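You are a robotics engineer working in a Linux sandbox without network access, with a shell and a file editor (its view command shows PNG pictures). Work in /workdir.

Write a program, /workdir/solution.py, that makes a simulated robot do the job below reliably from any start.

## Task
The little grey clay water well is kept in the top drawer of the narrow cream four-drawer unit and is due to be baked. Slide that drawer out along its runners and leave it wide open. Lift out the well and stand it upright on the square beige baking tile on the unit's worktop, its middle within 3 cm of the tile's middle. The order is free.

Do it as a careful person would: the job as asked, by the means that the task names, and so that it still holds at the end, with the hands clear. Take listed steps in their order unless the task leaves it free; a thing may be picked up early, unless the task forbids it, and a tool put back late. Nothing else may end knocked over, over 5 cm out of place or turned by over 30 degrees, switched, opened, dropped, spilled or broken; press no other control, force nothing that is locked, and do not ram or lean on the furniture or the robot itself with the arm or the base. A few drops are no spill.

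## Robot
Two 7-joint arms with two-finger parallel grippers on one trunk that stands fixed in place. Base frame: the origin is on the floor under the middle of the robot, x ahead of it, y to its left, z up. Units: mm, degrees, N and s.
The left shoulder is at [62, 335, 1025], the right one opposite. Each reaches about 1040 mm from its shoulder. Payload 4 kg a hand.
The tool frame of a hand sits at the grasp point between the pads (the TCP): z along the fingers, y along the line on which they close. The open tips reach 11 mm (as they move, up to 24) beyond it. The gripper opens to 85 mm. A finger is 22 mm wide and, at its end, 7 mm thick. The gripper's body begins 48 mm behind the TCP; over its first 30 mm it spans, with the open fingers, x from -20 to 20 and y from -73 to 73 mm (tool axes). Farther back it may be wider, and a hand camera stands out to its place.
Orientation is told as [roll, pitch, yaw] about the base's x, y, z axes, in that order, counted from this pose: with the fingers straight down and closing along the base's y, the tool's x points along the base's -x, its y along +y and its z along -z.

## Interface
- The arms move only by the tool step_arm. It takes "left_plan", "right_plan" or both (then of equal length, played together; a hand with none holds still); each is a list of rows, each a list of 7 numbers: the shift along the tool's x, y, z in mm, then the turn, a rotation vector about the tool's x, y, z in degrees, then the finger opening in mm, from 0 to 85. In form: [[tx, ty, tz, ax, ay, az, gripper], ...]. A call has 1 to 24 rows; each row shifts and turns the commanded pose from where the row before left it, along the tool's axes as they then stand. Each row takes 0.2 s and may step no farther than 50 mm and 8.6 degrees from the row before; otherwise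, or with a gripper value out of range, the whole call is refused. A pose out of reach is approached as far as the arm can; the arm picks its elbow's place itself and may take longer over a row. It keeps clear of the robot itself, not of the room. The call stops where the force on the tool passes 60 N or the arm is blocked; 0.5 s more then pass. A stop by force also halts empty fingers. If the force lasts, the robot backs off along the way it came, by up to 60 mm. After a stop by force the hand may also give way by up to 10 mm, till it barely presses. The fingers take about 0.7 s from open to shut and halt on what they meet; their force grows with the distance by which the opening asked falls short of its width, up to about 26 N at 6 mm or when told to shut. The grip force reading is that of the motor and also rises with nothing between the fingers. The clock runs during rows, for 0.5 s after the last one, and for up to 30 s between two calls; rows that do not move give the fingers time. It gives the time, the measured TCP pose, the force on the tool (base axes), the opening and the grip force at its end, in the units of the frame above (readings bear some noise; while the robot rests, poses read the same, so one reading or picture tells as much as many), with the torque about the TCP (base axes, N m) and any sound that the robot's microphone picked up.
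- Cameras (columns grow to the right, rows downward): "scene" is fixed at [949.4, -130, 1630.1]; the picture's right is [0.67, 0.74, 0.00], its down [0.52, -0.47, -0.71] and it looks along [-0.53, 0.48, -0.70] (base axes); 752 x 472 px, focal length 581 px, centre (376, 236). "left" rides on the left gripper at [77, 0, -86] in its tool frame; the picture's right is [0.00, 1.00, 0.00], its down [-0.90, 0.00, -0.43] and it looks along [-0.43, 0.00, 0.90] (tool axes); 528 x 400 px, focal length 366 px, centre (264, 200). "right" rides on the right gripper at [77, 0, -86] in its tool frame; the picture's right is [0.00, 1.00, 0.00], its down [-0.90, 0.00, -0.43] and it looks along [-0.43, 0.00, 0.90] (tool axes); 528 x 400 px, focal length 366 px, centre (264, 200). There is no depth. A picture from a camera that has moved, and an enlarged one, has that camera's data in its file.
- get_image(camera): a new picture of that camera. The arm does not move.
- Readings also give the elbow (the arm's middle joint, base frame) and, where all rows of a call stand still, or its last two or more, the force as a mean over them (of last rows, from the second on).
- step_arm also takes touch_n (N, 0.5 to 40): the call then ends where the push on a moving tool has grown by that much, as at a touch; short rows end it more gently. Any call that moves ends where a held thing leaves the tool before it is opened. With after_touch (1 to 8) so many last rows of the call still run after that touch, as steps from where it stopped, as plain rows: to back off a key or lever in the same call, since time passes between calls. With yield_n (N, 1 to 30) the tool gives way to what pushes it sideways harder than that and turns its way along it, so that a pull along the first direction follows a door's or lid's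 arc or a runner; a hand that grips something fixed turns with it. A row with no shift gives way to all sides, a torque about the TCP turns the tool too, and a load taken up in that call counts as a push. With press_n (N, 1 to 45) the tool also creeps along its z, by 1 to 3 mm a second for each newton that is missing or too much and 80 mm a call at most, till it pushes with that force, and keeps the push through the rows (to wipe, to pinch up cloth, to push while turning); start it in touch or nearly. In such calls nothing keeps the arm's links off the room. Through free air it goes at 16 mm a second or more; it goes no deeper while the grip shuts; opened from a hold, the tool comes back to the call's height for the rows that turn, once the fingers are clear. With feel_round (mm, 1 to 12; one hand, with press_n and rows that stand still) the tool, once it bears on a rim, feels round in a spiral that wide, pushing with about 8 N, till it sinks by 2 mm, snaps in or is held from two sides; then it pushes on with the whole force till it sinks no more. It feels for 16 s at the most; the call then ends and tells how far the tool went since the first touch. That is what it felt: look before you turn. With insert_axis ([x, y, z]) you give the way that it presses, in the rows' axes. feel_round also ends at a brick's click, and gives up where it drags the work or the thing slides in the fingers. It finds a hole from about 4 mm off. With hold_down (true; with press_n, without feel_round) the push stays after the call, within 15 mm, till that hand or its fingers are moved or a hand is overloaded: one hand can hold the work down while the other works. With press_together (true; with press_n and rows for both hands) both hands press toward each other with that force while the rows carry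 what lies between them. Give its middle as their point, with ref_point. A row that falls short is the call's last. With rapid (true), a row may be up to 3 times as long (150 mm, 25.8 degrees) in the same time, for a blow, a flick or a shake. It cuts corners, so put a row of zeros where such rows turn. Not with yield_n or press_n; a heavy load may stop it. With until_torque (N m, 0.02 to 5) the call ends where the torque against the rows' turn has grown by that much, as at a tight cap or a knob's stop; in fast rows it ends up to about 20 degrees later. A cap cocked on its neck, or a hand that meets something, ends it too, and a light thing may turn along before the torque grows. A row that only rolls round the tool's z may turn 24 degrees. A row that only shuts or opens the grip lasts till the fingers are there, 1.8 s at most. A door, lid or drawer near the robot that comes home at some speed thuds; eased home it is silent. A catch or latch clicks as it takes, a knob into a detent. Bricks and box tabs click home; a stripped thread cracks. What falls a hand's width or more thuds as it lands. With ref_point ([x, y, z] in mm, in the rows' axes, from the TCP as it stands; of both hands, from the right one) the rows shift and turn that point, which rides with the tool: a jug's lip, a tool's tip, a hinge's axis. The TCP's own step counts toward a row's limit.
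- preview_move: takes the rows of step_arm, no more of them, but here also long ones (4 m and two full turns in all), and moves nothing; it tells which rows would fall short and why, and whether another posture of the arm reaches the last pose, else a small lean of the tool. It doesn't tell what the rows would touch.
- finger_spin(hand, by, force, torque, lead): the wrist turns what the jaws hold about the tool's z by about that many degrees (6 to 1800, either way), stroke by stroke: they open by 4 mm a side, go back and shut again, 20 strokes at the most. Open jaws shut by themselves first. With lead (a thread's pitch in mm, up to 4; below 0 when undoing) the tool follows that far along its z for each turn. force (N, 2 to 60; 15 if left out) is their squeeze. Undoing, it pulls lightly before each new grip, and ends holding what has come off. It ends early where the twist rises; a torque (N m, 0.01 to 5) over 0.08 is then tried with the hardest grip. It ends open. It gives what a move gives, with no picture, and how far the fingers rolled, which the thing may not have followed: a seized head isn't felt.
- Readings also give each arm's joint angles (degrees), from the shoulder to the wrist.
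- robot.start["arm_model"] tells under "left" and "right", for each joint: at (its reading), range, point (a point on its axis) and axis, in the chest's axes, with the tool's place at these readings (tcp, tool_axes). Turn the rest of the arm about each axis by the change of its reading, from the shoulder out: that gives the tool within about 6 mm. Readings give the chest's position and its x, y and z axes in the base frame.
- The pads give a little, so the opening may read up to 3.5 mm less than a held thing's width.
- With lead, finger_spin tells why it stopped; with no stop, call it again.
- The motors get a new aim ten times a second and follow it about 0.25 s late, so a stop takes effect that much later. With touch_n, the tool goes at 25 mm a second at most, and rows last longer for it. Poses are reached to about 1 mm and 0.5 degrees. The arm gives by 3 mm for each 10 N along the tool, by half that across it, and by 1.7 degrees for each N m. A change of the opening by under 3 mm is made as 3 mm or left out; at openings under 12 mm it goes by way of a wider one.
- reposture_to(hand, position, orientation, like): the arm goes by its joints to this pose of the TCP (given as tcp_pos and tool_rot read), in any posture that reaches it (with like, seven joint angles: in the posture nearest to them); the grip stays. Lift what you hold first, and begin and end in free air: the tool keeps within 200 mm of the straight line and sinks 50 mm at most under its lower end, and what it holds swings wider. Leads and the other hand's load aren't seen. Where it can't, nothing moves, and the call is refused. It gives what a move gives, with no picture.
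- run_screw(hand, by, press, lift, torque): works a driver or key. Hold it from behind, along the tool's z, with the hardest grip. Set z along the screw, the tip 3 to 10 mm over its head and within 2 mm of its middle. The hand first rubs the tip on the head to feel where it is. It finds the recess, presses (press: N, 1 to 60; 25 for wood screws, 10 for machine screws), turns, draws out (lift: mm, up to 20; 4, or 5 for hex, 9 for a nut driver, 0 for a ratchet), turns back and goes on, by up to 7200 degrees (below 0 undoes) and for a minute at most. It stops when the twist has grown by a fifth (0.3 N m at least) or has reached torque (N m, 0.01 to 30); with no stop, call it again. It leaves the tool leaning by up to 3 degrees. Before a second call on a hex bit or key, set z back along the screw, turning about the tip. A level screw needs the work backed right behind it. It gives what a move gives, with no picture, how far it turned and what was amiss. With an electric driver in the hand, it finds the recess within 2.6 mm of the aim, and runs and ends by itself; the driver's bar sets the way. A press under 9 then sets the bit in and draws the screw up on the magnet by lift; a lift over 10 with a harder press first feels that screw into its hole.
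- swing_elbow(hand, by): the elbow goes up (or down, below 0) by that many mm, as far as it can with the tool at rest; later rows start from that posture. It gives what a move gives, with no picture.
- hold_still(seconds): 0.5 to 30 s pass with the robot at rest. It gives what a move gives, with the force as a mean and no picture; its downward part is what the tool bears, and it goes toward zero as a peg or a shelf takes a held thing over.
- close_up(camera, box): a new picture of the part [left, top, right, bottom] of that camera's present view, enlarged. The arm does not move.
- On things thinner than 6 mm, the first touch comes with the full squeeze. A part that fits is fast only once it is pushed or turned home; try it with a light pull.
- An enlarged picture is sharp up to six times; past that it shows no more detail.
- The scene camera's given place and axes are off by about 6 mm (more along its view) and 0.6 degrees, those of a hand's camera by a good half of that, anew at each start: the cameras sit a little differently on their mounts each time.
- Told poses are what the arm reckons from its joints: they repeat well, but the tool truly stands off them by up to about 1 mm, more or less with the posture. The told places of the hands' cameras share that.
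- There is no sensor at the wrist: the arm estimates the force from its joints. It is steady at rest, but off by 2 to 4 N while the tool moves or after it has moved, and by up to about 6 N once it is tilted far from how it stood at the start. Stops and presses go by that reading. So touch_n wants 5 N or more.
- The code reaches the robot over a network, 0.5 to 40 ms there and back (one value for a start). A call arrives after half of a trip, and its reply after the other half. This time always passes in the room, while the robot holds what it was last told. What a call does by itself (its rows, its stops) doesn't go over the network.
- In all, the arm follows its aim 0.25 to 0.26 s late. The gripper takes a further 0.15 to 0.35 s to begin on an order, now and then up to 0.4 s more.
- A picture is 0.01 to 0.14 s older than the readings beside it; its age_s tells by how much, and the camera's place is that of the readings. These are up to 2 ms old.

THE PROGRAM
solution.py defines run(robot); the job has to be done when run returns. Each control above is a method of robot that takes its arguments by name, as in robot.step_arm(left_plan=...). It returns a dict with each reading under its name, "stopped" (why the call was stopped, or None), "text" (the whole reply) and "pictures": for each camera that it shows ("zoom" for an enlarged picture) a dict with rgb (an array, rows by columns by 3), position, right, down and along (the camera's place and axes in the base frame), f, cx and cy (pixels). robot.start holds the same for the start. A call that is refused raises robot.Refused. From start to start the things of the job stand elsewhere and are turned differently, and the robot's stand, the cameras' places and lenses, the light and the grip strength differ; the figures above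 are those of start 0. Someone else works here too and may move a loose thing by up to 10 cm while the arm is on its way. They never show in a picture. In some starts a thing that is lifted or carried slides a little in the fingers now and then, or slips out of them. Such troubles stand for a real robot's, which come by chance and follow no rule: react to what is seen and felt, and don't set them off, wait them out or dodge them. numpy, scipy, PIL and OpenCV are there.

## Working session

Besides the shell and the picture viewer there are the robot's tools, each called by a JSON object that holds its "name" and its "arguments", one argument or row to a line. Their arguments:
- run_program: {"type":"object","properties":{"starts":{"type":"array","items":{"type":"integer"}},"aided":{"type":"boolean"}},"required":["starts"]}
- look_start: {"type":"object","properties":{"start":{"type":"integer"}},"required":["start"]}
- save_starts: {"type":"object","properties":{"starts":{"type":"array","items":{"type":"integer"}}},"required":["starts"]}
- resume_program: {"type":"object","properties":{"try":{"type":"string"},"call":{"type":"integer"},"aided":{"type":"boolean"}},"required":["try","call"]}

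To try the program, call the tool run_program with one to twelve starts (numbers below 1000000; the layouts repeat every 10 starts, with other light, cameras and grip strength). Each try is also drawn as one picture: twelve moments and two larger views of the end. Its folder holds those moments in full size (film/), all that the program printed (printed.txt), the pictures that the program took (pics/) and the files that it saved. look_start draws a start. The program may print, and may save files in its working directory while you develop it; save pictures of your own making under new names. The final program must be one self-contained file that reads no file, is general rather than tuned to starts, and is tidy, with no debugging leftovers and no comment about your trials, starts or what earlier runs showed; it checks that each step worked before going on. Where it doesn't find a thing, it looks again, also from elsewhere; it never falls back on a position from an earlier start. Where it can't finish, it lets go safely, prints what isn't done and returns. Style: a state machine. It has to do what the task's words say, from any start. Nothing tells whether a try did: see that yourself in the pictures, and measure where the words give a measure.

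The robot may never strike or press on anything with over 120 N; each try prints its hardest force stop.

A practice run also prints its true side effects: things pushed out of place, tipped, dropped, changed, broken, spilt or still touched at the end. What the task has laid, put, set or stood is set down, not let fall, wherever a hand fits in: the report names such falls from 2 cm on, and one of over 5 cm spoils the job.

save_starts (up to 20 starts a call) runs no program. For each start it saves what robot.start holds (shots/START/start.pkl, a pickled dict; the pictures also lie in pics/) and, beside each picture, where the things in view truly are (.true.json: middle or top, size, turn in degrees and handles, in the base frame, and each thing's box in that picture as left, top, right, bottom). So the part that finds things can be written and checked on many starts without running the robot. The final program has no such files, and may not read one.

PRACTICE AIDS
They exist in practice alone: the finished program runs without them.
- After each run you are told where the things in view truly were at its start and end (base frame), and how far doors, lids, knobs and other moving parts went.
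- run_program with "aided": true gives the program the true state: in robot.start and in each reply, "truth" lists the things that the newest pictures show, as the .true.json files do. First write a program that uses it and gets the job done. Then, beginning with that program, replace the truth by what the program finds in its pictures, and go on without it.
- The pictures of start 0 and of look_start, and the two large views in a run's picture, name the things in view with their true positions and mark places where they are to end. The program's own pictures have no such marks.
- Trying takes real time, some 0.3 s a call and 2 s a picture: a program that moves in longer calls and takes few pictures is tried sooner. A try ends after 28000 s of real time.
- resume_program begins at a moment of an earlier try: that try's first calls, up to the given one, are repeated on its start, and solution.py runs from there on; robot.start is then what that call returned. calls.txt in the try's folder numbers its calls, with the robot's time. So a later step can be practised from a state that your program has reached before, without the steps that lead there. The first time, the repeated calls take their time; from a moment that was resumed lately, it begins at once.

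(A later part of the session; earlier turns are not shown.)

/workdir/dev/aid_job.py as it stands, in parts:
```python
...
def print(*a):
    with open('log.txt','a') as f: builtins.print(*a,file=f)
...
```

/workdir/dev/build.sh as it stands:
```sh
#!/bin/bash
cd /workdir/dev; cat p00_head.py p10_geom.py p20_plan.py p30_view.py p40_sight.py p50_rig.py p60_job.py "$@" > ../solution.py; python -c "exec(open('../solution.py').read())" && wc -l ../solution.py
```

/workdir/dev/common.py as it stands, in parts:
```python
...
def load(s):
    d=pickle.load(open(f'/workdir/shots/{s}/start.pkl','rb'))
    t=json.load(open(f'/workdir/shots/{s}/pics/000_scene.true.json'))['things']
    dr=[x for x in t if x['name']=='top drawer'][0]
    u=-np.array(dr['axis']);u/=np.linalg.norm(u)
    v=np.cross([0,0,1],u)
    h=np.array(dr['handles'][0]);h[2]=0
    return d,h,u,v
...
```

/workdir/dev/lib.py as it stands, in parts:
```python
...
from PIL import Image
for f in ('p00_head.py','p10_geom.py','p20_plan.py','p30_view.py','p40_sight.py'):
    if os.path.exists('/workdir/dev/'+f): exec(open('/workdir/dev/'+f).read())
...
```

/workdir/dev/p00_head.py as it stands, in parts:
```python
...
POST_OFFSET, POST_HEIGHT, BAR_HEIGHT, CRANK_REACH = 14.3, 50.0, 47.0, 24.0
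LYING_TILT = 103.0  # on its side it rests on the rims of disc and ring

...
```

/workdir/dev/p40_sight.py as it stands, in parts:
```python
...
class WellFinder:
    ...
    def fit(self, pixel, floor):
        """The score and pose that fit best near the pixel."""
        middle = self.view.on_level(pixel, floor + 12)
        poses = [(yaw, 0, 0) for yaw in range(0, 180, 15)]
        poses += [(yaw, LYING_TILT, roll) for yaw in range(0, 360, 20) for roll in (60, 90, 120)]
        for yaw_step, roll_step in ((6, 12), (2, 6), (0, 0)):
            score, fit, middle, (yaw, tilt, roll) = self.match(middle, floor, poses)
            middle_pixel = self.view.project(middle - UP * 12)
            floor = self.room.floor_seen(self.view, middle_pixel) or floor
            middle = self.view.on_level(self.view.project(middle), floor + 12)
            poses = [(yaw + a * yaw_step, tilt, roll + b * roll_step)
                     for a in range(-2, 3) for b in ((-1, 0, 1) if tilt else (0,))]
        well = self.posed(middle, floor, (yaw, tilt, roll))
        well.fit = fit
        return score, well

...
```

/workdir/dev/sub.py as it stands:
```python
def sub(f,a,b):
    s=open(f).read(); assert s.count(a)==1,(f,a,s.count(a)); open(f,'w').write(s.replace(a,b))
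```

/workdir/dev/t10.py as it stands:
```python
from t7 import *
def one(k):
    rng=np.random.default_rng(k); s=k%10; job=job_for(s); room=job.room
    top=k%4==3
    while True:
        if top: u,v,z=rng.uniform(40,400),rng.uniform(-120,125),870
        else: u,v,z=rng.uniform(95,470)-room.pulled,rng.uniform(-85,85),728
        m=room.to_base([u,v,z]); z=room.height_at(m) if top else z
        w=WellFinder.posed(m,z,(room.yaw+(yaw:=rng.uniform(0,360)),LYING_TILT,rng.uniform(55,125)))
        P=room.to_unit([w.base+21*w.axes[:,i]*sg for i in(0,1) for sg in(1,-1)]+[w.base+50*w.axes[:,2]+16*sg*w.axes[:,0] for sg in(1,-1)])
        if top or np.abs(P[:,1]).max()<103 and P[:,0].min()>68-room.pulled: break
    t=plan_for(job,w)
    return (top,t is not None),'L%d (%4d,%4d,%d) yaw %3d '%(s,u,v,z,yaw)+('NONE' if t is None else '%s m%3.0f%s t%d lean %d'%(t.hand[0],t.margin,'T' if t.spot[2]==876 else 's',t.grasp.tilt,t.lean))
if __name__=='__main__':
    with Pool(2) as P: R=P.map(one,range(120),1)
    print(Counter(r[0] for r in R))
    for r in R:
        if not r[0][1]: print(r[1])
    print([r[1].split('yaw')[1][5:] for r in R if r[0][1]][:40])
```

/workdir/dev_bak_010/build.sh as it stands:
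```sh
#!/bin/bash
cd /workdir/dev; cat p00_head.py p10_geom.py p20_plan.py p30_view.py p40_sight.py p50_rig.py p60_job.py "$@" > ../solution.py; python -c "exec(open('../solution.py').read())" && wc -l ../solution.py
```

View /workdir/dev/r1.png

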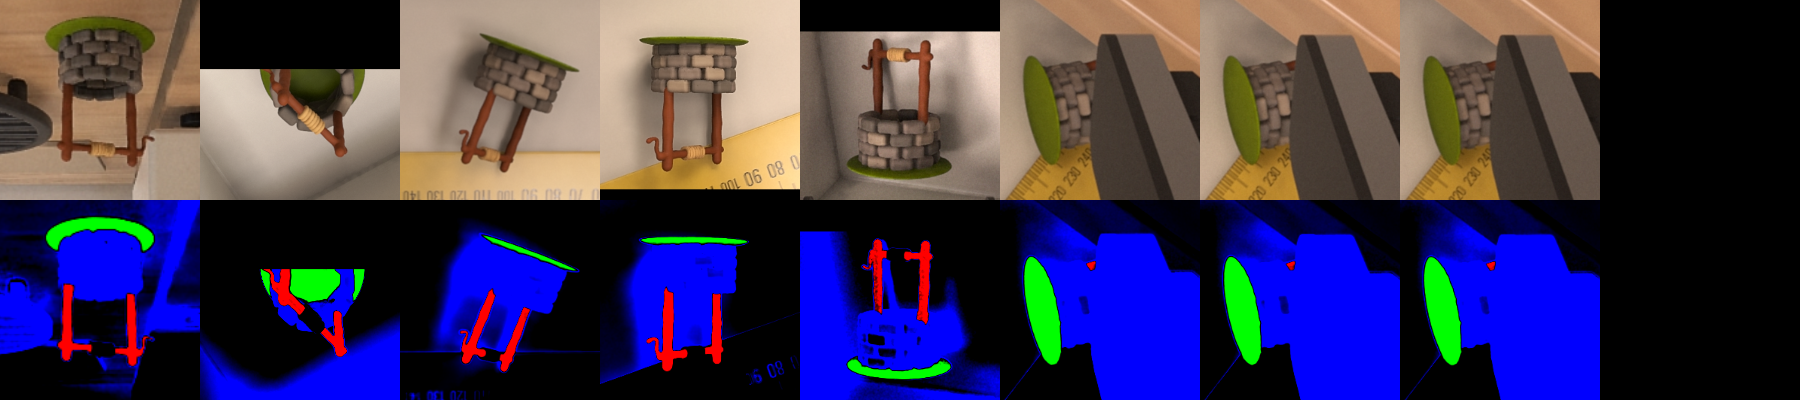

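```bash
cd /workdir/dev; grep -n LYING_TILT p*.py; python - <<'E'
from sub import sub
sub('p40_sight.py','''        poses += [(yaw, LYING_TILT, roll) for yaw in range(0, 360, 20) for roll in (60, 90, 120)]
        for yaw_step, roll_step in ((6, 12), (2, 6), (0, 0)):''','''        poses += [(yaw, LYING_TILTS[1], roll) for yaw in range(0, 360, 20) for roll in (60, 90, 120)]
        for yaw_step, roll_step in ((6, 12), (2, 6), (0, 0)):''')
sub('p40_sight.py','''            poses = [(yaw + a * yaw_step, tilt, roll + b * roll_step)
                     for a in range(-2, 3) for b in ((-1, 0, 1) if tilt else (0,))]
''','''            rests = [(lying, roll + b * roll_step) for lying in LYING_TILTS for b in (-1, 0, 1)] if tilt else [(0, 0)]
            poses = [(yaw + a * yaw_step, *rest) for a in range(-2, 3) for rest in rests]
''')
sub('p00_head.py','''LYING_TILT = 103.0  # on its side it rests on the rims of disc and ring''','''LYING_TILTS = (95.0, 100.0, 104.0)  # on its side it rests on the disc's rim, and on the ring or the windlass''')
E
grep -ln LYING_TILT *.py; time python v6.py 011 012 2>&1 | sed 's/array//g' | cut -c1-210 | grep -v "start12\|start10\|old.*-2[24].0) new None"; python - <<'E'
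import pickle,numpy as np
np.set_printoptions(precision=1,suppress=True)
R=pickle.load(open('/workdir/dev/v6.pkl','rb'))
for run,name,cam,old,w,t in R:
    if w and not w[2]: print(run,name,old and old[1],round(w[0],2),'d',np.round(w[1]+(w[4]-w[1])/11.25*25-t['centre'])[:2],t['tilt'],round(np.degrees(np.arccos((w[4]-w[1])[2]/11.25))),end=' | ')
E
```

```text
p00_head.py:28:LYING_TILT = 103.0  # on its side it rests on the rims of disc and ring
p40_sight.py:193:        poses += [(yaw, LYING_TILT, roll) for yaw in range(0, 360, 20) for roll in (60, 90, 120)]
p00_head.py
p40_sight.py
t10.py
011_start4 086_right old ('0.58', ([541. , 337.1, 870. ]), True, 102.0) new None T ([539.0, 337.0, 895.0], 0, 106.0)
182 113 pct [[0.5  0.55 0.7 ]
 [0.6  0.64 0.8 ]]
182 38 pct [[0.31 0.31 0.56]
 [0.41 0.59 0.63]]
011_start4 058_zoom 0.78 0.77 d [-6. -2.] 104 104 | 011_start4 069_zoom 0.59 0.65 d [-3.  0.] 104 104 | 011_start4 072_zoom 0.64 0.69 d [-4.  1.] 104 104 | 011_start4 074_right 0.63 0.69 d [-3.  1.] 104 104 | 012_start11 060_zoom 0.56 0.63 d [0. 1.] 104 104 | 012_start11 062_zoom 0.56 0.64 d [0. 1.] 104 104 | 012_start11 064_zoom 0.55 0.63 d [0. 1.] 104 104 | 012_start11 066_zoom 0.55 0.63 d [0. 1.] 104 104 | 012_start11 069_zoom 0.56 0.63 d [0. 1.] 104 104 | 012_start11 071_zoom 0.56 0.64 d [0. 1.] 104 104 | 012_start11 073_zoom 0.56 0.63 d [0. 1.] 104 104 | 012_start11 075_zoom 0.56 0.64 d [1. 1.] 104 104 | 012_start11 077_zoom 0.57 0.63 d [0. 1.] 104 104 | 012_start14 072_zoom 0.33 0.68 d [-2.  1.] 95 95 | 012_start14 081_zoom 0.46 0.73 d [-0.  0.] 95 95 | 012_start14 083_right 0.65 0.69 d [ 1. -1.] 95 100 | 012_start14 086_right 0.38 0.76 d [-1.  0.] 95 95 | 012_start15 059_zoom 0.57 0.65 d [2. 0.] 104 104 | 012_start15 064_zoom 0.69 0.63 d [-0. -0.] 104 104 | 012_start15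 066_left 0.63 0.62 d [1. 1.] 104 100 | 012_start15 069_left 0.72 0.76 d [0. 0.] 104 104 | 012_start15 078_zoom 0.68 0.68 d [1. 1.] 104 100 | 012_start15 086_zoom 0.53 0.57 d [ 2. -1.] 104 104 | 012_start15 089_zoom 0.36 0.41 d [ 2. -2.] 104 104 | 012_start15 092_left 0.61 0.68 d [ 1. -3.] 104 104 | 012_start16 061_zoom 0.6 0.59 d [-1.  1.] 105 100 | 012_start16 068_zoom 0.57 0.67 d [ 1. -2.] 105 104 | 012_start16 071_zoom 0.64 0.72 d [ 1. -2.] 105 104 | 012_start16 073_right 0.68 0.75 d [ 2. -4.] 105 104 | 012_start18 058_zoom 0.31 0.63 d [-4. -3.] 96 95 | 012_start18 060_zoom 0.31 0.62 d [-4. -2.] 96 95 | 012_start18 063_zoom 0.31 0.63 d [-5. -2.] 96 95 | 012_start18 065_zoom 0.33 0.62 d [-4. -2.] 96 95 | 012_start18 067_zoom 0.31 0.63 d [-5. -3.] 96 95 | 012_start18 070_zoom 0.33 0.62 d [-4. -2.] 96 95 | 012_start18 072_zoom 0.31 0.63 d [-5. -3.] 96 95 | 012_start18 074_zoom 0.31 0.63 d [-4. -3.] 96 95 | 012_start18 076_zoom 0.31 0.62 d [-4. -2.] 96 95 | 
real	1m15.049s
user	2m22.857s
sys	0m2.299s
```

```bash
cd /workdir/dev; sed -i 's/LYING_TILT\b/103/g' t10.py; ./build.sh dbg.py; grep -c "TEST DROP" ../solution.py
```

```text
1641 ../solution.py
0
```

{"name": "run_program", "arguments": {
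  "starts": [42,43,44,45,46,47,48,49,50,51,52,53]
}}

```text
start 42: the program ran to its end; ended at 106 s after 49 calls; force stops 0; side effects: none; picture: runs/013_start42/film.png
truly, at the start (base frame, mm): top drawer middle [895.0, -15.0, 748.0], slid to 0.0 (shut 0.0, open 445.0); baking tile top [995.0, 20.0, 876.0], turned -90.0 degrees; sheeter crank middle [472.0, -359.0, 881.0], turned to 0.0 degrees (shut 0.0, open 360.0); rear roller middle [507.0, -400.0, 865.0], turned to 0.0 degrees (shut 0.0, open 360.0); clay oven temperature dial middle [793.0, 168.0, 1062.0], turned to 0.0 degrees (shut 0.0, open 270.0); clay oven timer dial middle [793.0, 168.0, 964.0], turned to 0.0 degrees (shut 0.0, open 270.0); trivet middle [800.0, -15.0, 879.0], turned -90.0 degrees
truly, at the end (base frame, mm): top drawer middle [451.0, -15.0, 748.0], slid to 444.4 (shut 0.0, open 445.0); clay water well middle [997.0, 17.0, 901.0], turned 80.0 degrees; baking tile top [995.0, 20.0, 876.0], turned -90.0 degrees; sheeter crank middle [472.0, -359.0, 881.0], turned to 0.0 degrees (shut 0.0, open 360.0); rear roller middle [507.0, -400.0, 865.0], turned to 0.0 degrees (shut 0.0, open 360.0); thickness dial middle [490.0, -476.0, 857.0], turned to 0.0 degrees (shut 0.0, open 90.0); clay oven door middle [807.0, 389.0, 1013.0], turned to -0.0 degrees (shut 0.0, open 88.0)
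truly, parts that move: top drawer slides from 0 (shut) to 445 (open) mm: 0 at the start, 0 to 444.4 on the way, 444.4 at the end; sheeter crank turns from 0 (shut) to 360 (open) degrees: 0 at the start, 0 to 0 on the way, 0 at the end; rear roller turns from 0 (shut) to 360 (open) degrees: 0 at the start, 0 to 0 on the way, 0 at the end; clay oven temperature dial turns from 0 (shut) to 270 (open) degrees: 0 at the start, 0 to 0 on the way, 0 at the end; clay oven timer dial turns from 0 (shut) to 270 (open) degrees: 0 at the start, 0 to 0 on the way, 0 at the end; kitchen scale tare button slides from 0 (shut) to 2 (open) mm: -0 at the start, -0 to -0 on the way, -0 at the end; clay oven door turns from 0 (shut) to 88 (open) degrees: -0 at the start, -0 to -0 on the way, -0 at the end; second drawer slides from 0 (shut) to 445 (open) mm: 0 at the start, 0 to 0 on the way, 0 at the end
The drawer is out by 445 mm.
The well stands 5 mm from the tile's middle.

start 43: the program ran to its end; ended at 98 s after 48 calls; force stops 0; side effects: none; picture: runs/013_start43/film.png
truly, at the start (base frame, mm): top drawer middle [785.0, 552.0, 748.0], slid to 0.0 (shut 0.0, open 445.0); baking tile top [831.0, 647.0, 876.0], turned -45.0 degrees; clay oven temperature dial middle [582.0, 609.0, 1062.0], turned to 0.0 degrees (shut 0.0, open 270.0); clay oven timer dial middle [582.0, 609.0, 964.0], turned to 0.0 degrees (shut 0.0, open 270.0); clay oven door middle [437.0, 775.0, 1013.0], turned to -0.0 degrees (shut 0.0, open 88.0); sheeter crank middle [729.0, 10.0, 881.0], turned to 0.0 degrees (shut 0.0, open 360.0); rear roller middle [783.0, 6.0, 865.0], turned to 0.0 degrees (shut 0.0, open 360.0)
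truly, at the end (base frame, mm): top drawer middle [470.0, 237.0, 748.0], slid to 445.0 (shut 0.0, open 445.0); clay water well middle [830.0, 643.0, 901.0], turned 138.0 degrees; baking tile top [831.0, 647.0, 876.0], turned -45.0 degrees; clay oven temperature dial middle [582.0, 609.0, 1062.0], turned to 0.0 degrees (shut 0.0, open 270.0); clay oven timer dial middle [582.0, 609.0, 964.0], turned to 0.0 degrees (shut 0.0, open 270.0); clay oven door middle [437.0, 775.0, 1013.0], turned to -0.0 degrees (shut 0.0, open 88.0); trivet middle [718.0, 485.0, 879.0], turned -45.0 degrees
truly, parts that move: top drawer slides from 0 (shut) to 445 (open) mm: 0 at the start, 0 to 445 on the way, 445 at the end; clay oven temperature dial turns from 0 (shut) to 270 (open) degrees: 0 at the start, 0 to 0 on the way, 0 at the end; clay oven timer dial turns from 0 (shut) to 270 (open) degrees: 0 at the start, 0 to 0 on the way, 0 at the end; clay oven door turns from 0 (shut) to 88 (open) degrees: -0 at the start, -0 to -0 on the way, -0 at the end; sheeter crank turns from 0 (shut) to 360 (open) degrees: 0 at the start, 0 to 0 on the way, 0 at the end; rear roller turns from 0 (shut) to 360 (open) degrees: 0 at the start, 0 to 0 on the way, 0 at the end; second drawer slides from 0 (shut) to 445 (open) mm: 0 at the start, 0 to 0 on the way, 0 at the end; third drawer slides from 0 (shut) to 445 (open) mm: 0 at the start, 0 to 0 on the way, 0 at the end
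The drawer is out by 445 mm.
The well stands 5 mm from the tile's middle.

start 44: the program ran to its end; ended at 95 s after 47 calls; force stops 0; side effects: none; picture: runs/013_start44/film.png
truly, at the start (base frame, mm): top drawer middle [749.0, 375.0, 748.0], slid to 0.0 (shut 0.0, open 445.0); baking tile top [795.0, 471.0, 876.0], turned -45.0 degrees; clay oven temperature dial middle [547.0, 432.0, 1062.0], turned to 0.0 degrees (shut 0.0, open 270.0); clay oven timer dial middle [547.0, 432.0, 964.0], turned to 0.0 degrees (shut 0.0, open 270.0); clay oven door middle [402.0, 598.0, 1013.0], turned to -0.0 degrees (shut 0.0, open 88.0); sheeter crank middle [694.0, -167.0, 881.0], turned to 0.0 degrees (shut 0.0, open 360.0); trivet middle [682.0, 308.0, 879.0], turned -45.0 degrees; rear roller middle [748.0, -171.0, 865.0], turned to 0.0 degrees (shut 0.0, open 360.0); baking tile middle [795.0, 471.0, 873.0], turned -42.0 degrees
truly, at the end (base frame, mm): top drawer middle [435.0, 60.0, 748.0], slid to 445.0 (shut 0.0, open 445.0); clay water well middle [800.0, 467.0, 901.0], turned -48.0 degrees; baking tile top [795.0, 471.0, 876.0], turned -45.0 degrees; clay oven temperature dial middle [547.0, 432.0, 1062.0], turned to 0.0 degrees (shut 0.0, open 270.0); clay oven door middle [402.0, 598.0, 1013.0], turned to -0.0 degrees (shut 0.0, open 88.0); clay oven timer dial middle [547.0, 432.0, 964.0], turned to 0.0 degrees (shut 0.0, open 270.0); trivet middle [682.0, 308.0, 879.0], turned -45.0 degrees
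truly, parts that move: top drawer slides from 0 (shut) to 445 (open) mm: 0 at the start, 0 to 445 on the way, 445 at the end; clay oven temperature dial turns from 0 (shut) to 270 (open) degrees: 0 at the start, 0 to 0 on the way, 0 at the end; clay oven timer dial turns from 0 (shut) to 270 (open) degrees: 0 at the start, 0 to 0 on the way, 0 at the end; clay oven door turns from 0 (shut) to 88 (open) degrees: -0 at the start, -0 to -0 on the way, -0 at the end; sheeter crank turns from 0 (shut) to 360 (open) degrees: 0 at the start, 0 to 0 on the way, 0 at the end; rear roller turns from 0 (shut) to 360 (open) degrees: 0 at the start, 0 to 0 on the way, 0 at the end; second drawer slides from 0 (shut) to 445 (open) mm: 0 at the start, 0 to 0 on the way, 0 at the end; third drawer slides from 0 (shut) to 445 (open) mm: 0 at the start, 0 to 0 on the way, 0 at the end
The drawer is out by 445 mm.
The well stands 4 mm from the tile's middle.

start 45: the program ran to its end; ended at 99 s after 52 calls; force stops 0; side effects: none; picture: runs/013_start45/film.png
truly, at the start (base frame, mm): top drawer middle [895.0, 185.0, 748.0], slid to 0.0 (shut 0.0, open 445.0); baking tile top [995.0, 220.0, 876.0], turned -90.0 degrees; sheeter crank middle [472.0, -159.0, 881.0], turned to 0.0 degrees (shut 0.0, open 360.0); rear roller middle [507.0, -200.0, 865.0], turned to 0.0 degrees (shut 0.0, open 360.0); clay oven temperature dial middle [793.0, 368.0, 1062.0], turned to 0.0 degrees (shut 0.0, open 270.0); clay oven timer dial middle [793.0, 368.0, 964.0], turned to 0.0 degrees (shut 0.0, open 270.0)
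truly, at the end (base frame, mm): top drawer middle [450.0, 185.0, 748.0], slid to 444.9 (shut 0.0, open 445.0); clay water well middle [998.0, 218.0, 901.0], turned -3.0 degrees; baking tile top [995.0, 220.0, 876.0], turned -90.0 degrees; thickness dial middle [490.0, -276.0, 857.0], turned to 0.0 degrees (shut 0.0, open 90.0); clay oven temperature dial middle [793.0, 368.0, 1062.0], turned to 0.0 degrees (shut 0.0, open 270.0); rear roller middle [507.0, -200.0, 865.0], turned to 0.0 degrees (shut 0.0, open 360.0); sheeter crank middle [472.0, -159.0, 881.0], turned to 0.0 degrees (shut 0.0, open 360.0); sanding block middle [515.0, -390.0, 771.0], turned -78.0 degrees
truly, parts that move: top drawer slides from 0 (shut) to 445 (open) mm: 0 at the start, 0 to 444.9 on the way, 444.9 at the end; sheeter crank turns from 0 (shut) to 360 (open) degrees: 0 at the start, 0 to 0 on the way, 0 at the end; rear roller turns from 0 (shut) to 360 (open) degrees: 0 at the start, 0 to 0 on the way, 0 at the end; clay oven temperature dial turns from 0 (shut) to 270 (open) degrees: 0 at the start, 0 to 0 on the way, 0 at the end; clay oven timer dial turns from 0 (shut) to 270 (open) degrees: 0 at the start, 0 to 0 on the way, 0 at the end; second drawer slides from 0 (shut) to 445 (open) mm: 0 at the start, 0 to 0 on the way, 0 at the end; third drawer slides from 0 (shut) to 445 (open) mm: 0 at the start, 0 to 0 on the way, 0 at the end; clay oven door turns from 0 (shut) to 88 (open) degrees: -0 at the start, -0 to -0 on the way, -0 at the end
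The drawer is out by 445 mm.
The well stands 0 mm from the tile's middle.

start 46: the program ran to its end; ended at 109 s after 54 calls; force stops 0; side effects: none; picture: runs/013_start46/film.png
truly, at the start (base frame, mm): top drawer middle [845.0, 135.0, 748.0], slid to 0.0 (shut 0.0, open 445.0); baking tile top [945.0, 170.0, 876.0], turned -90.0 degrees; sheeter crank middle [422.0, -209.0, 881.0], turned to 0.0 degrees (shut 0.0, open 360.0); rear roller middle [457.0, -250.0, 865.0], turned to 0.0 degrees (shut 0.0, open 360.0); clay oven temperature dial middle [743.0, 319.0, 1062.0], turned to 0.0 degrees (shut 0.0, open 270.0); clay oven timer dial middle [743.0, 319.0, 964.0], turned to 0.0 degrees (shut 0.0, open 270.0); clay oven door middle [757.0, 539.0, 1013.0], turned to -0.0 degrees (shut 0.0, open 88.0); trivet middle [750.0, 135.0, 879.0], turned -90.0 degrees
truly, at the end (base frame, mm): top drawer middle [424.0, 135.0, 748.0], slid to 421.2 (shut 0.0, open 445.0); clay water well middle [951.0, 169.0, 901.0], turned -38.0 degrees; baking tile top [945.0, 170.0, 876.0], turned -90.0 degrees; thickness dial middle [440.0, -326.0, 857.0], turned to 0.0 degrees (shut 0.0, open 90.0); rear roller middle [457.0, -250.0, 865.0], turned to 0.0 degrees (shut 0.0, open 360.0); sheeter crank middle [422.0, -209.0, 881.0], turned to 0.0 degrees (shut 0.0, open 360.0); clay oven door middle [757.0, 539.0, 1013.0], turned to -0.0 degrees (shut 0.0, open 88.0); sanding block middle [465.0, -440.0, 771.0], turned -78.0 degrees
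truly, parts that move: top drawer slides from 0 (shut) to 445 (open) mm: 0 at the start, 0 to 421.2 on the way, 421.2 at the end; sheeter crank turns from 0 (shut) to 360 (open) degrees: 0 at the start, 0 to 0 on the way, 0 at the end; rear roller turns from 0 (shut) to 360 (open) degrees: 0 at the start, 0 to 0 on the way, 0 at the end; clay oven temperature dial turns from 0 (shut) to 270 (open) degrees: 0 at the start, 0 to 0 on the way, 0 at the end; clay oven timer dial turns from 0 (shut) to 270 (open) degrees: 0 at the start, 0 to 0 on the way, 0 at the end; clay oven door turns from 0 (shut) to 88 (open) degrees: -0 at the start, -0 to -0 on the way, -0 at the end; kitchen scale tare button slides from 0 (shut) to 2 (open) mm: -0 at the start, -0 to -0 on the way, -0 at the end; second drawer slides from 0 (shut) to 445 (open) mm: 0 at the start, 0 to 0 on the way, 0 at the end
The drawer is out by 420 mm.
The well stands 4 mm from the tile's middle.

start 47: the program ran to its end; ended at 98 s after 48 calls; force stops 0; side effects: none; picture: runs/013_start47/film.png
truly, at the start (base frame, mm): top drawer middle [945.0, 135.0, 748.0], slid to 0.0 (shut 0.0, open 445.0); baking tile top [1045.0, 170.0, 876.0], turned -90.0 degrees; sheeter crank middle [522.0, -209.0, 881.0], turned to 0.0 degrees (shut 0.0, open 360.0); clay oven temperature dial middle [843.0, 318.0, 1062.0], turned to 0.0 degrees (shut 0.0, open 270.0); rear roller middle [557.0, -250.0, 865.0], turned to 0.0 degrees (shut 0.0, open 360.0); clay oven timer dial middle [843.0, 318.0, 964.0], turned to 0.0 degrees (shut 0.0, open 270.0); clay oven door middle [857.0, 539.0, 1013.0], turned to -0.0 degrees (shut 0.0, open 88.0); trivet middle [850.0, 135.0, 879.0], turned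 -90.0 degrees
truly, at the end (base frame, mm): top drawer middle [501.0, 135.0, 748.0], slid to 444.5 (shut 0.0, open 445.0); clay water well middle [1051.0, 164.0, 901.0], turned -37.0 degrees; baking tile top [1045.0, 170.0, 876.0], turned -90.0 degrees; sheeter crank middle [522.0, -209.0, 881.0], turned to 0.0 degrees (shut 0.0, open 360.0); rear roller middle [557.0, -250.0, 865.0], turned to 0.0 degrees (shut 0.0, open 360.0)
truly, parts that move: top drawer slides from 0 (shut) to 445 (open) mm: 0 at the start, 0 to 444.5 on the way, 444.5 at the end; sheeter crank turns from 0 (shut) to 360 (open) degrees: 0 at the start, 0 to 0 on the way, 0 at the end; clay oven temperature dial turns from 0 (shut) to 270 (open) degrees: 0 at the start, 0 to 0 on the way, 0 at the end; rear roller turns from 0 (shut) to 360 (open) degrees: 0 at the start, 0 to 0 on the way, 0 at the end; clay oven timer dial turns from 0 (shut) to 270 (open) degrees: 0 at the start, 0 to 0 on the way, 0 at the end; clay oven door turns from 0 (shut) to 88 (open) degrees: -0 at the start, -0 to -0 on the way, -0 at the end; second drawer slides from 0 (shut) to 445 (open) mm: 0 at the start, 0 to 0 on the way, 0 at the end; third drawer slides from 0 (shut) to 445 (open) mm: 0 at the start, 0 to 0 on the way, 0 at the end
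The drawer is out by 444 mm.
The well stands 5 mm from the tile's middle.

start 48: the program ran to its end; ended at 102 s after 49 calls; force stops 0; side effects: none; picture: runs/013_start48/film.png
truly, at the start (base frame, mm): top drawer middle [895.0, -115.0, 748.0], slid to 0.0 (shut 0.0, open 445.0); baking tile top [995.0, -80.0, 876.0], turned -90.0 degrees; sheeter crank middle [472.0, -459.0, 881.0], turned to 0.0 degrees (shut 0.0, open 360.0); rear roller middle [507.0, -500.0, 865.0], turned to 0.0 degrees (shut 0.0, open 360.0); clay oven temperature dial middle [793.0, 68.0, 1062.0], turned to 0.0 degrees (shut 0.0, open 270.0); trivet middle [800.0, -115.0, 879.0], turned -90.0 degrees
truly, at the end (base frame, mm): top drawer middle [450.0, -115.0, 748.0], slid to 445.0 (shut 0.0, open 445.0); clay water well middle [999.0, -79.0, 901.0], turned 9.0 degrees; baking tile top [995.0, -80.0, 876.0], turned -90.0 degrees; sheeter crank middle [472.0, -459.0, 881.0], turned to 0.0 degrees (shut 0.0, open 360.0); rear roller middle [507.0, -500.0, 865.0], turned to 0.0 degrees (shut 0.0, open 360.0); thickness dial middle [490.0, -576.0, 857.0], turned to 0.0 degrees (shut 0.0, open 90.0)
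truly, parts that move: top drawer slides from 0 (shut) to 445 (open) mm: 0 at the start, 0 to 445 on the way, 445 at the end; sheeter crank turns from 0 (shut) to 360 (open) degrees: 0 at the start, 0 to 0 on the way, 0 at the end; rear roller turns from 0 (shut) to 360 (open) degrees: 0 at the start, 0 to 0 on the way, 0 at the end; clay oven temperature dial turns from 0 (shut) to 270 (open) degrees: 0 at the start, 0 to 0 on the way, 0 at the end; kitchen scale tare button slides from 0 (shut) to 2 (open) mm: -0 at the start, -0 to -0 on the way, -0 at the end; second drawer slides from 0 (shut) to 445 (open) mm: 0 at the start, 0 to 0 on the way, 0 at the end; third drawer slides from 0 (shut) to 445 (open) mm: 0 at the start, 0 to 0 on the way, 0 at the end; dial turns from 0 (shut) to 355 (open) degrees: 0 at the start, 0 to 0 on the way, 0 at the end
The drawer is out by 445 mm.
The well stands 2 mm from the tile's middle.

start 49: the program ran to its end; ended at 93 s after 47 calls; force stops 0; side effects: none; picture: runs/013_start49/film.png
truly, at the start (base frame, mm): top drawer middle [785.0, 481.0, 748.0], slid to 0.0 (shut 0.0, open 445.0); baking tile top [831.0, 576.0, 876.0], turned -45.0 degrees; clay oven temperature dial middle [583.0, 538.0, 1062.0], turned to 0.0 degrees (shut 0.0, open 270.0); clay oven timer dial middle [583.0, 538.0, 964.0], turned to 0.0 degrees (shut 0.0, open 270.0); clay oven door middle [437.0, 704.0, 1013.0], turned to -0.0 degrees (shut 0.0, open 88.0); sheeter crank middle [729.0, -61.0, 881.0], turned to 0.0 degrees (shut 0.0, open 360.0); trivet middle [718.0, 414.0, 879.0], turned -45.0 degrees
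truly, at the end (base frame, mm): top drawer middle [470.0, 166.0, 748.0], slid to 445.0 (shut 0.0, open 445.0); clay water well middle [833.0, 572.0, 901.0], turned 40.0 degrees; baking tile top [831.0, 576.0, 876.0], turned -45.0 degrees; clay oven temperature dial middle [583.0, 538.0, 1062.0], turned to 0.0 degrees (shut 0.0, open 270.0); clay oven timer dial middle [583.0, 538.0, 964.0], turned to 0.0 degrees (shut 0.0, open 270.0); clay oven door middle [437.0, 704.0, 1013.0], turned to -0.0 degrees (shut 0.0, open 88.0); trivet middle [718.0, 414.0, 879.0], turned -45.0 degrees
truly, parts that move: top drawer slides from 0 (shut) to 445 (open) mm: 0 at the start, 0 to 445 on the way, 445 at the end; clay oven temperature dial turns from 0 (shut) to 270 (open) degrees: 0 at the start, 0 to 0 on the way, 0 at the end; clay oven timer dial turns from 0 (shut) to 270 (open) degrees: 0 at the start, 0 to 0 on the way, 0 at the end; clay oven door turns from 0 (shut) to 88 (open) degrees: -0 at the start, -0 to -0 on the way, -0 at the end; sheeter crank turns from 0 (shut) to 360 (open) degrees: 0 at the start, 0 to 0 on the way, 0 at the end; rear roller turns from 0 (shut) to 360 (open) degrees: 0 at the start, 0 to 0 on the way, 0 at the end; second drawer slides from 0 (shut) to 445 (open) mm: 0 at the start, 0 to 0 on the way, 0 at the end; third drawer slides from 0 (shut) to 445 (open) mm: 0 at the start, 0 to 0 on the way, 0 at the end
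The drawer is out by 444 mm.
The well stands 4 mm from the tile's middle.

start 50: the program ran to its end; ended at 96 s after 46 calls; force stops 0; side effects: none; picture: runs/013_start50/film.png
truly, at the start (base frame, mm): top drawer middle [714.0, 481.0, 748.0], slid to 0.0 (shut 0.0, open 445.0); baking tile top [760.0, 577.0, 876.0], turned -45.0 degrees; clay oven temperature dial middle [512.0, 538.0, 1062.0], turned to 0.0 degrees (shut 0.0, open 270.0); clay oven timer dial middle [512.0, 538.0, 964.0], turned to 0.0 degrees (shut 0.0, open 270.0); clay oven door middle [366.0, 704.0, 1013.0], turned to -0.0 degrees (shut 0.0, open 88.0); sheeter crank middle [659.0, -61.0, 881.0], turned to 0.0 degrees (shut 0.0, open 360.0); trivet middle [647.0, 414.0, 879.0], turned -45.0 degrees; rear roller middle [712.0, -65.0, 865.0], turned to 0.0 degrees (shut 0.0, open 360.0)
truly, at the end (base frame, mm): top drawer middle [419.0, 186.0, 748.0], slid to 417.7 (shut 0.0, open 445.0); clay water well middle [757.0, 568.0, 901.0], turned -100.0 degrees; baking tile top [760.0, 577.0, 876.0], turned -45.0 degrees; clay oven temperature dial middle [512.0, 538.0, 1062.0], turned to 0.0 degrees (shut 0.0, open 270.0); clay oven timer dial middle [512.0, 538.0, 964.0], turned to 0.0 degrees (shut 0.0, open 270.0); clay oven door middle [366.0, 704.0, 1013.0], turned to -0.0 degrees (shut 0.0, open 88.0); trivet middle [647.0, 414.0, 879.0], turned -45.0 degrees
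truly, parts that move: top drawer slides from 0 (shut) to 445 (open) mm: 0 at the start, 0 to 417.7 on the way, 417.7 at the end; clay oven temperature dial turns from 0 (shut) to 270 (open) degrees: 0 at the start, 0 to 0 on the way, 0 at the end; clay oven timer dial turns from 0 (shut) to 270 (open) degrees: 0 at the start, 0 to 0 on the way, 0 at the end; clay oven door turns from 0 (shut) to 88 (open) degrees: -0 at the start, -0 to -0 on the way, -0 at the end; sheeter crank turns from 0 (shut) to 360 (open) degrees: 0 at the start, 0 to 0 on the way, 0 at the end; rear roller turns from 0 (shut) to 360 (open) degrees: 0 at the start, 0 to 0 on the way, 0 at the end; second drawer slides from 0 (shut) to 445 (open) mm: 0 at the start, 0 to 0 on the way, 0 at the end; third drawer slides from 0 (shut) to 445 (open) mm: 0 at the start, 0 to 0 on the way, 0 at the end
The drawer is out by 416 mm.
The well stands 6 mm from the tile's middle.

start 51: the program ran to its end; ended at 142 s after 70 calls; force stops 0; side effects: none; picture: runs/013_start51/film.png
truly, at the start (base frame, mm): top drawer middle [785.0, 410.0, 748.0], slid to 0.0 (shut 0.0, open 445.0); baking tile top [831.0, 506.0, 876.0], turned -45.0 degrees; clay oven temperature dial middle [583.0, 467.0, 1062.0], turned to 0.0 degrees (shut 0.0, open 270.0); clay oven timer dial middle [583.0, 467.0, 964.0], turned to 0.0 degrees (shut 0.0, open 270.0); clay oven door middle [437.0, 633.0, 1013.0], turned to -0.0 degrees (shut 0.0, open 88.0); trivet middle [718.0, 343.0, 879.0], turned -45.0 degrees; sheeter crank middle [729.0, -132.0, 881.0], turned to 0.0 degrees (shut 0.0, open 360.0)
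truly, at the end (base frame, mm): top drawer middle [470.0, 96.0, 748.0], slid to 445.0 (shut 0.0, open 445.0); clay water well middle [831.0, 507.0, 901.0], turned 32.0 degrees; baking tile top [831.0, 506.0, 876.0], turned -45.0 degrees; clay oven temperature dial middle [583.0, 467.0, 1062.0], turned to 0.0 degrees (shut 0.0, open 270.0); clay oven door middle [437.0, 633.0, 1013.0], turned to -0.0 degrees (shut 0.0, open 88.0); clay oven timer dial middle [583.0, 467.0, 964.0], turned to 0.0 degrees (shut 0.0, open 270.0)
truly, parts that move: top drawer slides from 0 (shut) to 445 (open) mm: 0 at the start, 0 to 445 on the way, 445 at the end; clay oven temperature dial turns from 0 (shut) to 270 (open) degrees: 0 at the start, 0 to 0 on the way, 0 at the end; clay oven timer dial turns from 0 (shut) to 270 (open) degrees: 0 at the start, 0 to 0 on the way, 0 at the end; clay oven door turns from 0 (shut) to 88 (open) degrees: -0 at the start, -0 to -0 on the way, -0 at the end; sheeter crank turns from 0 (shut) to 360 (open) degrees: 0 at the start, 0 to 0 on the way, 0 at the end; second drawer slides from 0 (shut) to 445 (open) mm: 0 at the start, 0 to 0 on the way, 0 at the end; third drawer slides from 0 (shut) to 445 (open) mm: 0 at the start, 0 to 0 on the way, 0 at the end; dial turns from 0 (shut) to 355 (open) degrees: 0 at the start, 0 to 0 on the way, 0 at the end
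The drawer is out by 444 mm.
The well stands 1 mm from the tile's middle.

start 52: the program ran to its end; ended at 109 s after 52 calls; force stops 0; side effects: none; picture: runs/013_start52/film.png
truly, at the start (base frame, mm): top drawer middle [895.0, -15.0, 748.0], slid to 0.0 (shut 0.0, open 445.0); baking tile top [995.0, 20.0, 876.0], turned -90.0 degrees; sheeter crank middle [472.0, -359.0, 881.0], turned to 0.0 degrees (shut 0.0, open 360.0); rear roller middle [507.0, -400.0, 865.0], turned to 0.0 degrees (shut 0.0, open 360.0); clay oven temperature dial middle [793.0, 168.0, 1062.0], turned to 0.0 degrees (shut 0.0, open 270.0); clay oven timer dial middle [793.0, 168.0, 964.0], turned to 0.0 degrees (shut 0.0, open 270.0); trivet middle [800.0, -15.0, 879.0], turned -90.0 degrees; clay oven door middle [807.0, 389.0, 1013.0], turned to -0.0 degrees (shut 0.0, open 88.0)
truly, at the end (base frame, mm): top drawer middle [450.0, -15.0, 748.0], slid to 444.8 (shut 0.0, open 445.0); clay water well middle [996.0, 18.0, 901.0], turned 80.0 degrees; baking tile top [994.0, 18.0, 876.0], turned -89.0 degrees; sheeter crank middle [472.0, -359.0, 881.0], turned to 0.0 degrees (shut 0.0, open 360.0); rear roller middle [507.0, -400.0, 865.0], turned to 0.0 degrees (shut 0.0, open 360.0); thickness dial middle [490.0, -476.0, 857.0], turned to 0.0 degrees (shut 0.0, open 90.0); clay oven door middle [807.0, 389.0, 1013.0], turned to -0.0 degrees (shut 0.0, open 88.0)
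truly, parts that move: top drawer slides from 0 (shut) to 445 (open) mm: 0 at the start, 0 to 444.8 on the way, 444.8 at the end; sheeter crank turns from 0 (shut) to 360 (open) degrees: 0 at the start, 0 to 0 on the way, 0 at the end; rear roller turns from 0 (shut) to 360 (open) degrees: 0 at the start, 0 to 0 on the way, 0 at the end; clay oven temperature dial turns from 0 (shut) to 270 (open) degrees: 0 at the start, 0 to 0 on the way, 0 at the end; clay oven timer dial turns from 0 (shut) to 270 (open) degrees: 0 at the start, 0 to 0 on the way, 0 at the end; clay oven door turns from 0 (shut) to 88 (open) degrees: -0 at the start, -0 to -0 on the way, -0 at the end; second drawer slides from 0 (shut) to 445 (open) mm: 0 at the start, 0 to 0 on the way, 0 at the end; third drawer slides from 0 (shut) to 445 (open) mm: 0 at the start, 0 to 0 on the way, 0 at the end
The drawer is out by 444 mm.
The well stands 2 mm from the tile's middle.

start 53: the program ran to its end; ended at 99 s after 49 calls; force stops 0; side effects: none; picture: runs/013_start53/film.png
truly, at the start (base frame, mm): top drawer middle [785.0, 552.0, 748.0], slid to 0.0 (shut 0.0, open 445.0); baking tile top [831.0, 647.0, 876.0], turned -45.0 degrees; clay oven temperature dial middle [583.0, 609.0, 1062.0], turned to 0.0 degrees (shut 0.0, open 270.0); clay oven door middle [437.0, 775.0, 1013.0], turned to -0.0 degrees (shut 0.0, open 88.0); clay oven timer dial middle [583.0, 609.0, 964.0], turned to 0.0 degrees (shut 0.0, open 270.0); sheeter crank middle [729.0, 9.0, 881.0], turned to 0.0 degrees (shut 0.0, open 360.0); trivet middle [718.0, 484.0, 879.0], turned -45.0 degrees
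truly, at the end (base frame, mm): top drawer middle [470.0, 237.0, 748.0], slid to 445.0 (shut 0.0, open 445.0); clay water well middle [829.0, 646.0, 901.0], turned 140.0 degrees; baking tile top [831.0, 647.0, 876.0], turned -45.0 degrees; clay oven temperature dial middle [583.0, 609.0, 1062.0], turned to 0.0 degrees (shut 0.0, open 270.0); clay oven timer dial middle [583.0, 609.0, 964.0], turned to 0.0 degrees (shut 0.0, open 270.0); clay oven door middle [437.0, 775.0, 1013.0], turned to -0.0 degrees (shut 0.0, open 88.0); trivet middle [718.0, 484.0, 879.0], turned -45.0 degrees
truly, parts that move: top drawer slides from 0 (shut) to 445 (open) mm: 0 at the start, 0 to 445 on the way, 445 at the end; clay oven temperature dial turns from 0 (shut) to 270 (open) degrees: 0 at the start, 0 to 0 on the way, 0 at the end; clay oven door turns from 0 (shut) to 88 (open) degrees: -0 at the start, -0 to -0 on the way, -0 at the end; clay oven timer dial turns from 0 (shut) to 270 (open) degrees: 0 at the start, 0 to 0 on the way, 0 at the end; sheeter crank turns from 0 (shut) to 360 (open) degrees: 0 at the start, 0 to 0 on the way, 0 at the end; second drawer slides from 0 (shut) to 445 (open) mm: 0 at the start, 0 to 0 on the way, 0 at the end; third drawer slides from 0 (shut) to 445 (open) mm: 0 at the start, 0 to 0 on the way, 0 at the end; dial turns from 0 (shut) to 355 (open) degrees: 0 at the start, 0 to 0 on the way, 0 at the end
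The drawer is out by 444 mm.
The well stands 2 mm from the tile's middle.
```

```bash
cd /workdir/dev; python ev.py 013; sed -n '/grasp ==> CARRY/,$p' ../runs/013_start52/log.txt | cut -c1-170; sed -n '/grasp ==> CARRY/,$p' ../runs/013_start42/log.txt | cut -c1-170
```

```text
013_start42 W(-57,73,728,124) | t:l t55 o45 az40 gm3.4 m3.4 TILE | t:l t1 o60 az-80 gm0.5 m0.5 spot | w33.1-33.1 | W(337,32,876,77)
013_start43 W(-336,-42,728,0) | t:l t44 o45 az-145 gm14.0 m14.0 TILE | w32.8-32.8 | W(331,29,876,139)
013_start44 W(-59,-77,728,62) | t:l t38 o45 az-75 gm9.6 m9.6 TILE | w33.1-33.1 | W(336,30,876,133)
013_start45 W(-279,-32,728,94) | t:l t44 o60 az-90 gm7.9 m7.4 TILE | r | w32.0-32.0 | W(337,33,876,-2) | W(335,27,876,0)
013_start46 W(6,-36,728,98) | t:r t64 o60 az-20 gm14.0 m11.6 TILE | r | w32.0-32.0 | W(344,29,876,144)
013_start47 W(-39,-33,728,124) | t:l t60 o60 az-30 gm14.0 m9.0 TILE | w32.5-32.8 | W(342,29,876,144)
013_start48 W(10,71,728,32) | t:r t50 o45 az40 gm4.6 m4.6 TILE | t:r t50 o45 az40 gm4.6 m4.6 spot | r | w32.6-32.9 | W(336,31,876,9) | W(345,35,876,9)
013_start49 W(-184,-31,728,148) | t:l t26 o60 az-90 gm14.0 m12.1 TILE | w31.9-32.8 | W(334,30,876,39)
013_start50 W(-286,39,728,49) | t:l t38 o60 az160 gm11.6 m11.6 TILE | w31.8-32.5 | W(331,32,876,79)
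013_start51 W(-325,-79,728,47) | t:None | t:l t60 o45 az-120 gm0.4 m0.4 TILE | t:r t55 o45 az-110 gm6.4 m6.4 spot | w32.0-32.0 | W(57,123,870,161) | t:l t32 o60 az-40 gm14.0 m9.5 TILE | w32.8-32.8 | W(338,37,876,32) | W(342,40,876,30)
013_start52 W(-55,72,728,126) | t:l t55 o45 az40 gm3.9 m3.2 TILE | t:l t1 o60 az110 gm-1.5 m-1.5 spot | r | w33.2-33.2 | W(336,29,876,81) | W(338,22,876,79)
013_start53 W(-334,-42,728,0) | t:l t44 o45 az-145 gm14.0 m14.0 TILE | w31.9-32.9 | W(335,30,876,141)
grasp ==> CARRY (0.0s)
      step l 82.2 [592.2, 49.1, 941.9] F [2.0, -0.9, -1.0] w 33.2 q [  70   50   32   81 -143  -58   70]  
      step l 87.6 [981.5, 15.8, 939.8] F [0.5, -0.2, -0.7] w 33.2 q [  18   77  -22   16 -142  -35  159]  
carry ==> AIM (0.0s)
      get_image {'camera': 'left'}
find_tile [995.1  18.5   2.5] 0.45 (0.1s)
redirect left tilt 55 op 45.0 az 40 top True skew 86 gm 3.9 to [336.7  30.8 876. ] az -7 lean 0.0 m 3.2 (0.1s)
aim ==> CARRY (0.2s)
      step l 89.6 [981.3, 16.0, 940.8] F [0.7, -0.1, -0.3] w 33.2 q [  18   77  -22   16 -142  -35  159]  
      step l 90.6 [981.2, 20.1, 941.2] F [0.4, 0.4, -0.6] w 33.2 q [  21   79  -18   10 -139  -40  152]  
carry ==> AIM (0.0s)
      get_image {'camera': 'left'}
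find_tile [995.   18.5   4.2] 0.46 (0.2s)
aim ==> SET_DOWN (0.2s)
      step l 94.7 [982.1, 19.9, 904.5] F [-0.3, -0.1, 3.2] w 33.2 q [  21   80  -16   15 -136  -35  146]  
      step l 96.0 [981.3, 20.3, 899.0] F [0.4, 0.5, -0.7] w 60.1 q [  21   80  -16   16 -136  -35  145]  
retreat 70.0 (0.0s)
      step l 98.5 [924.5, 26.6, 978.3] F [0.8, 0.3, -0.4] w 60.1 q [  21   61  -10   43 -132  -29  132]  
set_down ==> LOCATE_WELL (0.0s)
      get_image {'camera': 'left'}
find_tile [993.8  16.1   5.1] 0.64 (0.1s)
      close_up {'camera': 'left', 'box': [165, 138, 372, 344]}
fit score 1074 fit 0.79 base [995.2  16.9 876. ] unit [336.8  29.2 876. ] upright True yaw 81 (0.4s)
locate_well ==> PLAN (0.5s)
plan ==> STAND_BACK (0.0s)
route 2 (0.1s)
      repo l 101.7 [923.8, 21.2, 1261.5] F [0.4, -0.3, -1.2] w 60.1 q [  16   45   -4   51 -102    4  103] dq 5 
      repo l 104.1 [788.8, 22.1, 1337.1] F [0.4, 0.6, -0.8] w 60.1 q [  9  29  -3  59 -64  35  68] dq 1 
      repo l 106.5 [652.3, 210.3, 1233.4] F [-1.0, -0.4, -1.3] w 60.1 q [ -5  18  -2  66 -32  68  43] dq 0 
      repo l 109.0 [400.0, 440.4, 1195.3] F [0.9, 0.6, -0.6] w 60.1 q [-15   7   4  72   0 102  19] dq 4 
      get_image {'camera': 'scene'}
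find_tile [994.   10.7   3.4] 0.91 (0.1s)
      close_up {'camera': 'scene', 'box': [587, 283, 660, 357]}
fit score 1077 fit 0.77 base [996.4  10.6 876. ] unit [338.   22.9 876. ] upright True yaw 79 (0.4s)
stand_back ==> DONE (0.6s)
grasp ==> CARRY (0.0s)
      step l 86.3 [592.5, 48.2, 940.5] F [0.0, 0.2, -0.8] w 33.1 q [  73   52   38   81   32   56 -106]  
      step l 91.1 [980.8, 17.2, 941.6] F [-1.4, 2.4, 1.9] w 33.1 q [ 22  79  -5   9  26  40 -26]  
carry ==> AIM (0.0s)
      get_image {'camera': 'left'}
find_tile [994.3  17.8   3.5] 0.44 (0.2s)
aim ==> SET_DOWN (0.2s)
      step l 95.5 [981.7, 16.1, 904.7] F [-3.2, 1.2, 5.3] w 33.1 q [ 23  80  -3  14  28  35 -30]  
      step l 97.2 [981.6, 16.1, 904.6] F [-1.9, 0.5, 1.6] w 60.1 q [ 23  80  -3  13  27  35 -30]  
retreat 70.0 (0.0s)
      step l 99.5 [924.6, 23.1, 979.2] F [-1.9, 1.5, 1.0] w 60.1 q [ 25  61   3  43  30  26 -39]  
set_down ==> LOCATE_WELL (0.0s)
      get_image {'camera': 'left'}
find_tile [994.5  18.7   3.2] 0.62 (0.2s)
      close_up {'camera': 'left', 'box': [165, 138, 366, 338]}
fit score 1106 fit 0.82 base [996.9  14.7 876. ] unit [337.5  32.7 876. ] upright True yaw 77 (0.4s)
locate_well ==> PLAN (0.6s)
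plan ==> STAND_BACK (0.0s)
route 2 (0.2s)
      repo l 102.3 [793.9, -27.3, 1262.8] F [-2.0, 1.6, 1.7] w 60.1 q [ 23  36 -12  45  20  42 -35] dq 0 
      repo l 106.0 [399.3, 440.2, 1194.8] F [0.8, -1.0, -1.9] w 60.1 q [-18   6   0  72   0 101  18] dq 0 
      get_image {'camera': 'scene'}
find_tile [994.7  15.1   3.2] 0.88 (0.2s)
      close_up {'camera': 'scene', 'box': [587, 221, 656, 289]}
fit score 1170 fit 0.81 base [998.1  12.1 876. ] unit [338.7  30.  876. ] upright True yaw 79 (0.4s)
stand_back ==> DONE (0.9s)
```

```bash
cd /workdir/dev; tail -15 ../runs/013_start52/calls.txt | head -8; cat > ../solution.py <<'E'
import numpy as np
from scipy.spatial.transform import Rotation
def run(robot):
    r=robot.start
    print(r['text'][:900])
    for k in range(3):
        r=robot.hold_still(seconds=0.5); print(r['t'],r['left_tcp_pos'],r['left_force'],r['left_torque'],r['left_width'])
E
for f in ../runs/013_start*/log.txt ../runs/010_start*/log.txt; do grep -B4 "^retreat" $f | grep "step" | tail -2 | awk '{printf "%s %s %s %s %s | ", $3,$6,$8,$9,$10}'; echo; done
```

```text
38 87.6 s get_image
39 89.6 s step_arm
40 90.6 s step_arm
41 90.6 s get_image
42 94.7 s step_arm
43 96.0 s step_arm
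44 98.5 s step_arm
45 98.6 s get_image
95.5 904.7] [-3.2, 1.2, 5.3] | 97.2 904.6] [-1.9, 0.5, 1.6] | 
87.4 905.4] [0.2, 0.2, 4.5] | 89.2 905.2] [1.5, 0.8, -0.1] | 
84.2 906.3] [0.9, 2.9, 3.6] | 86.3 905.4] [-0.4, 2.5, 2.0] | 
88.9 906.7] [-0.5, -0.3, 4.8] | 91.4 905.3] [-0.2, -1.1, 0.6] | 
97.9 902.4] [-2.3, 0.1, 5.5] | 99.5 902.2] [-1.2, 0.4, 1.5] | 
87.8 904.9] [1.5, 1.0, 2.7] | 89.2 904.7] [0.8, 0.8, 2.0] | 
92.0 904.7] [-1.2, -1.7, 4.7] | 93.8 904.6] [-0.3, -1.0, 0.3] | 
83.2 907.7] [0.7, 0.2, 0.6] | 84.3 907.8] [2.9, 1.1, -0.2] | 
85.2 906.1] [0.8, 0.5, -0.2] | 86.3 906.0] [1.0, 0.6, -0.5] | 
132.2 907.5] [-0.8, -0.1, 2.7] | 133.3 907.4] [-0.7, 0.2, 1.7] | 
94.7 904.5] [-0.3, -0.1, 3.2] | 96.0 899.0] [0.4, 0.5, -0.7] | 
88.7 906.4] [0.7, 0.1, 2.2] | 90.6 907.6] [-0.6, 0.2, 1.6] | 
85.2 906.0] [-2.4, -1.9, 0.4] | 86.5 906.0] [-2.3, -1.7, -0.3] | 
133.3 907.2] [-2.0, -1.5, 2.7] | 134.7 907.1] [-1.4, -1.2, 2.1] | 
139.1 907.5] [-0.2, 0.3, 1.8] | 140.4 907.3] [0.0, 0.4, 1.0] | 
90.7 905.7] [-1.5, 1.5, 2.4] | 91.8 905.6] [-0.2, -0.6, 2.5] | 
83.9 906.9] [0.9, -1.4, 1.7] | 85.2 906.9] [1.2, -1.5, 1.0] | 
92.0 905.0] [-3.1, 0.5, 4.1] | 93.8 904.9] [-0.7, -0.6, -0.5] | 
92.3 905.0] [-0.1, -0.5, 0.3] | 93.7 904.9] [0.0, -0.5, -0.3] | 
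120.6 904.2] [0.4, -1.1, 1.4] | 122.2 904.0] [0.2, -1.1, -3.8] | 
95.3 905.4] [-3.3, -0.2, 4.0] | 97.0 905.2] [-2.1, 0.6, -0.6] | 
81.1 906.5] [-3.2, 0.2, 0.5] | 82.2 906.5] [-3.0, 0.4, 0.0] | 
84.2 906.1] [0.5, -1.3, 1.8] | 85.5 906.0] [0.7, -1.2, 1.2] | 
133.2 906.0] [-1.8, 1.8, 2.2] | 134.3 905.9] [-1.6, 2.0, 1.5] | 
```

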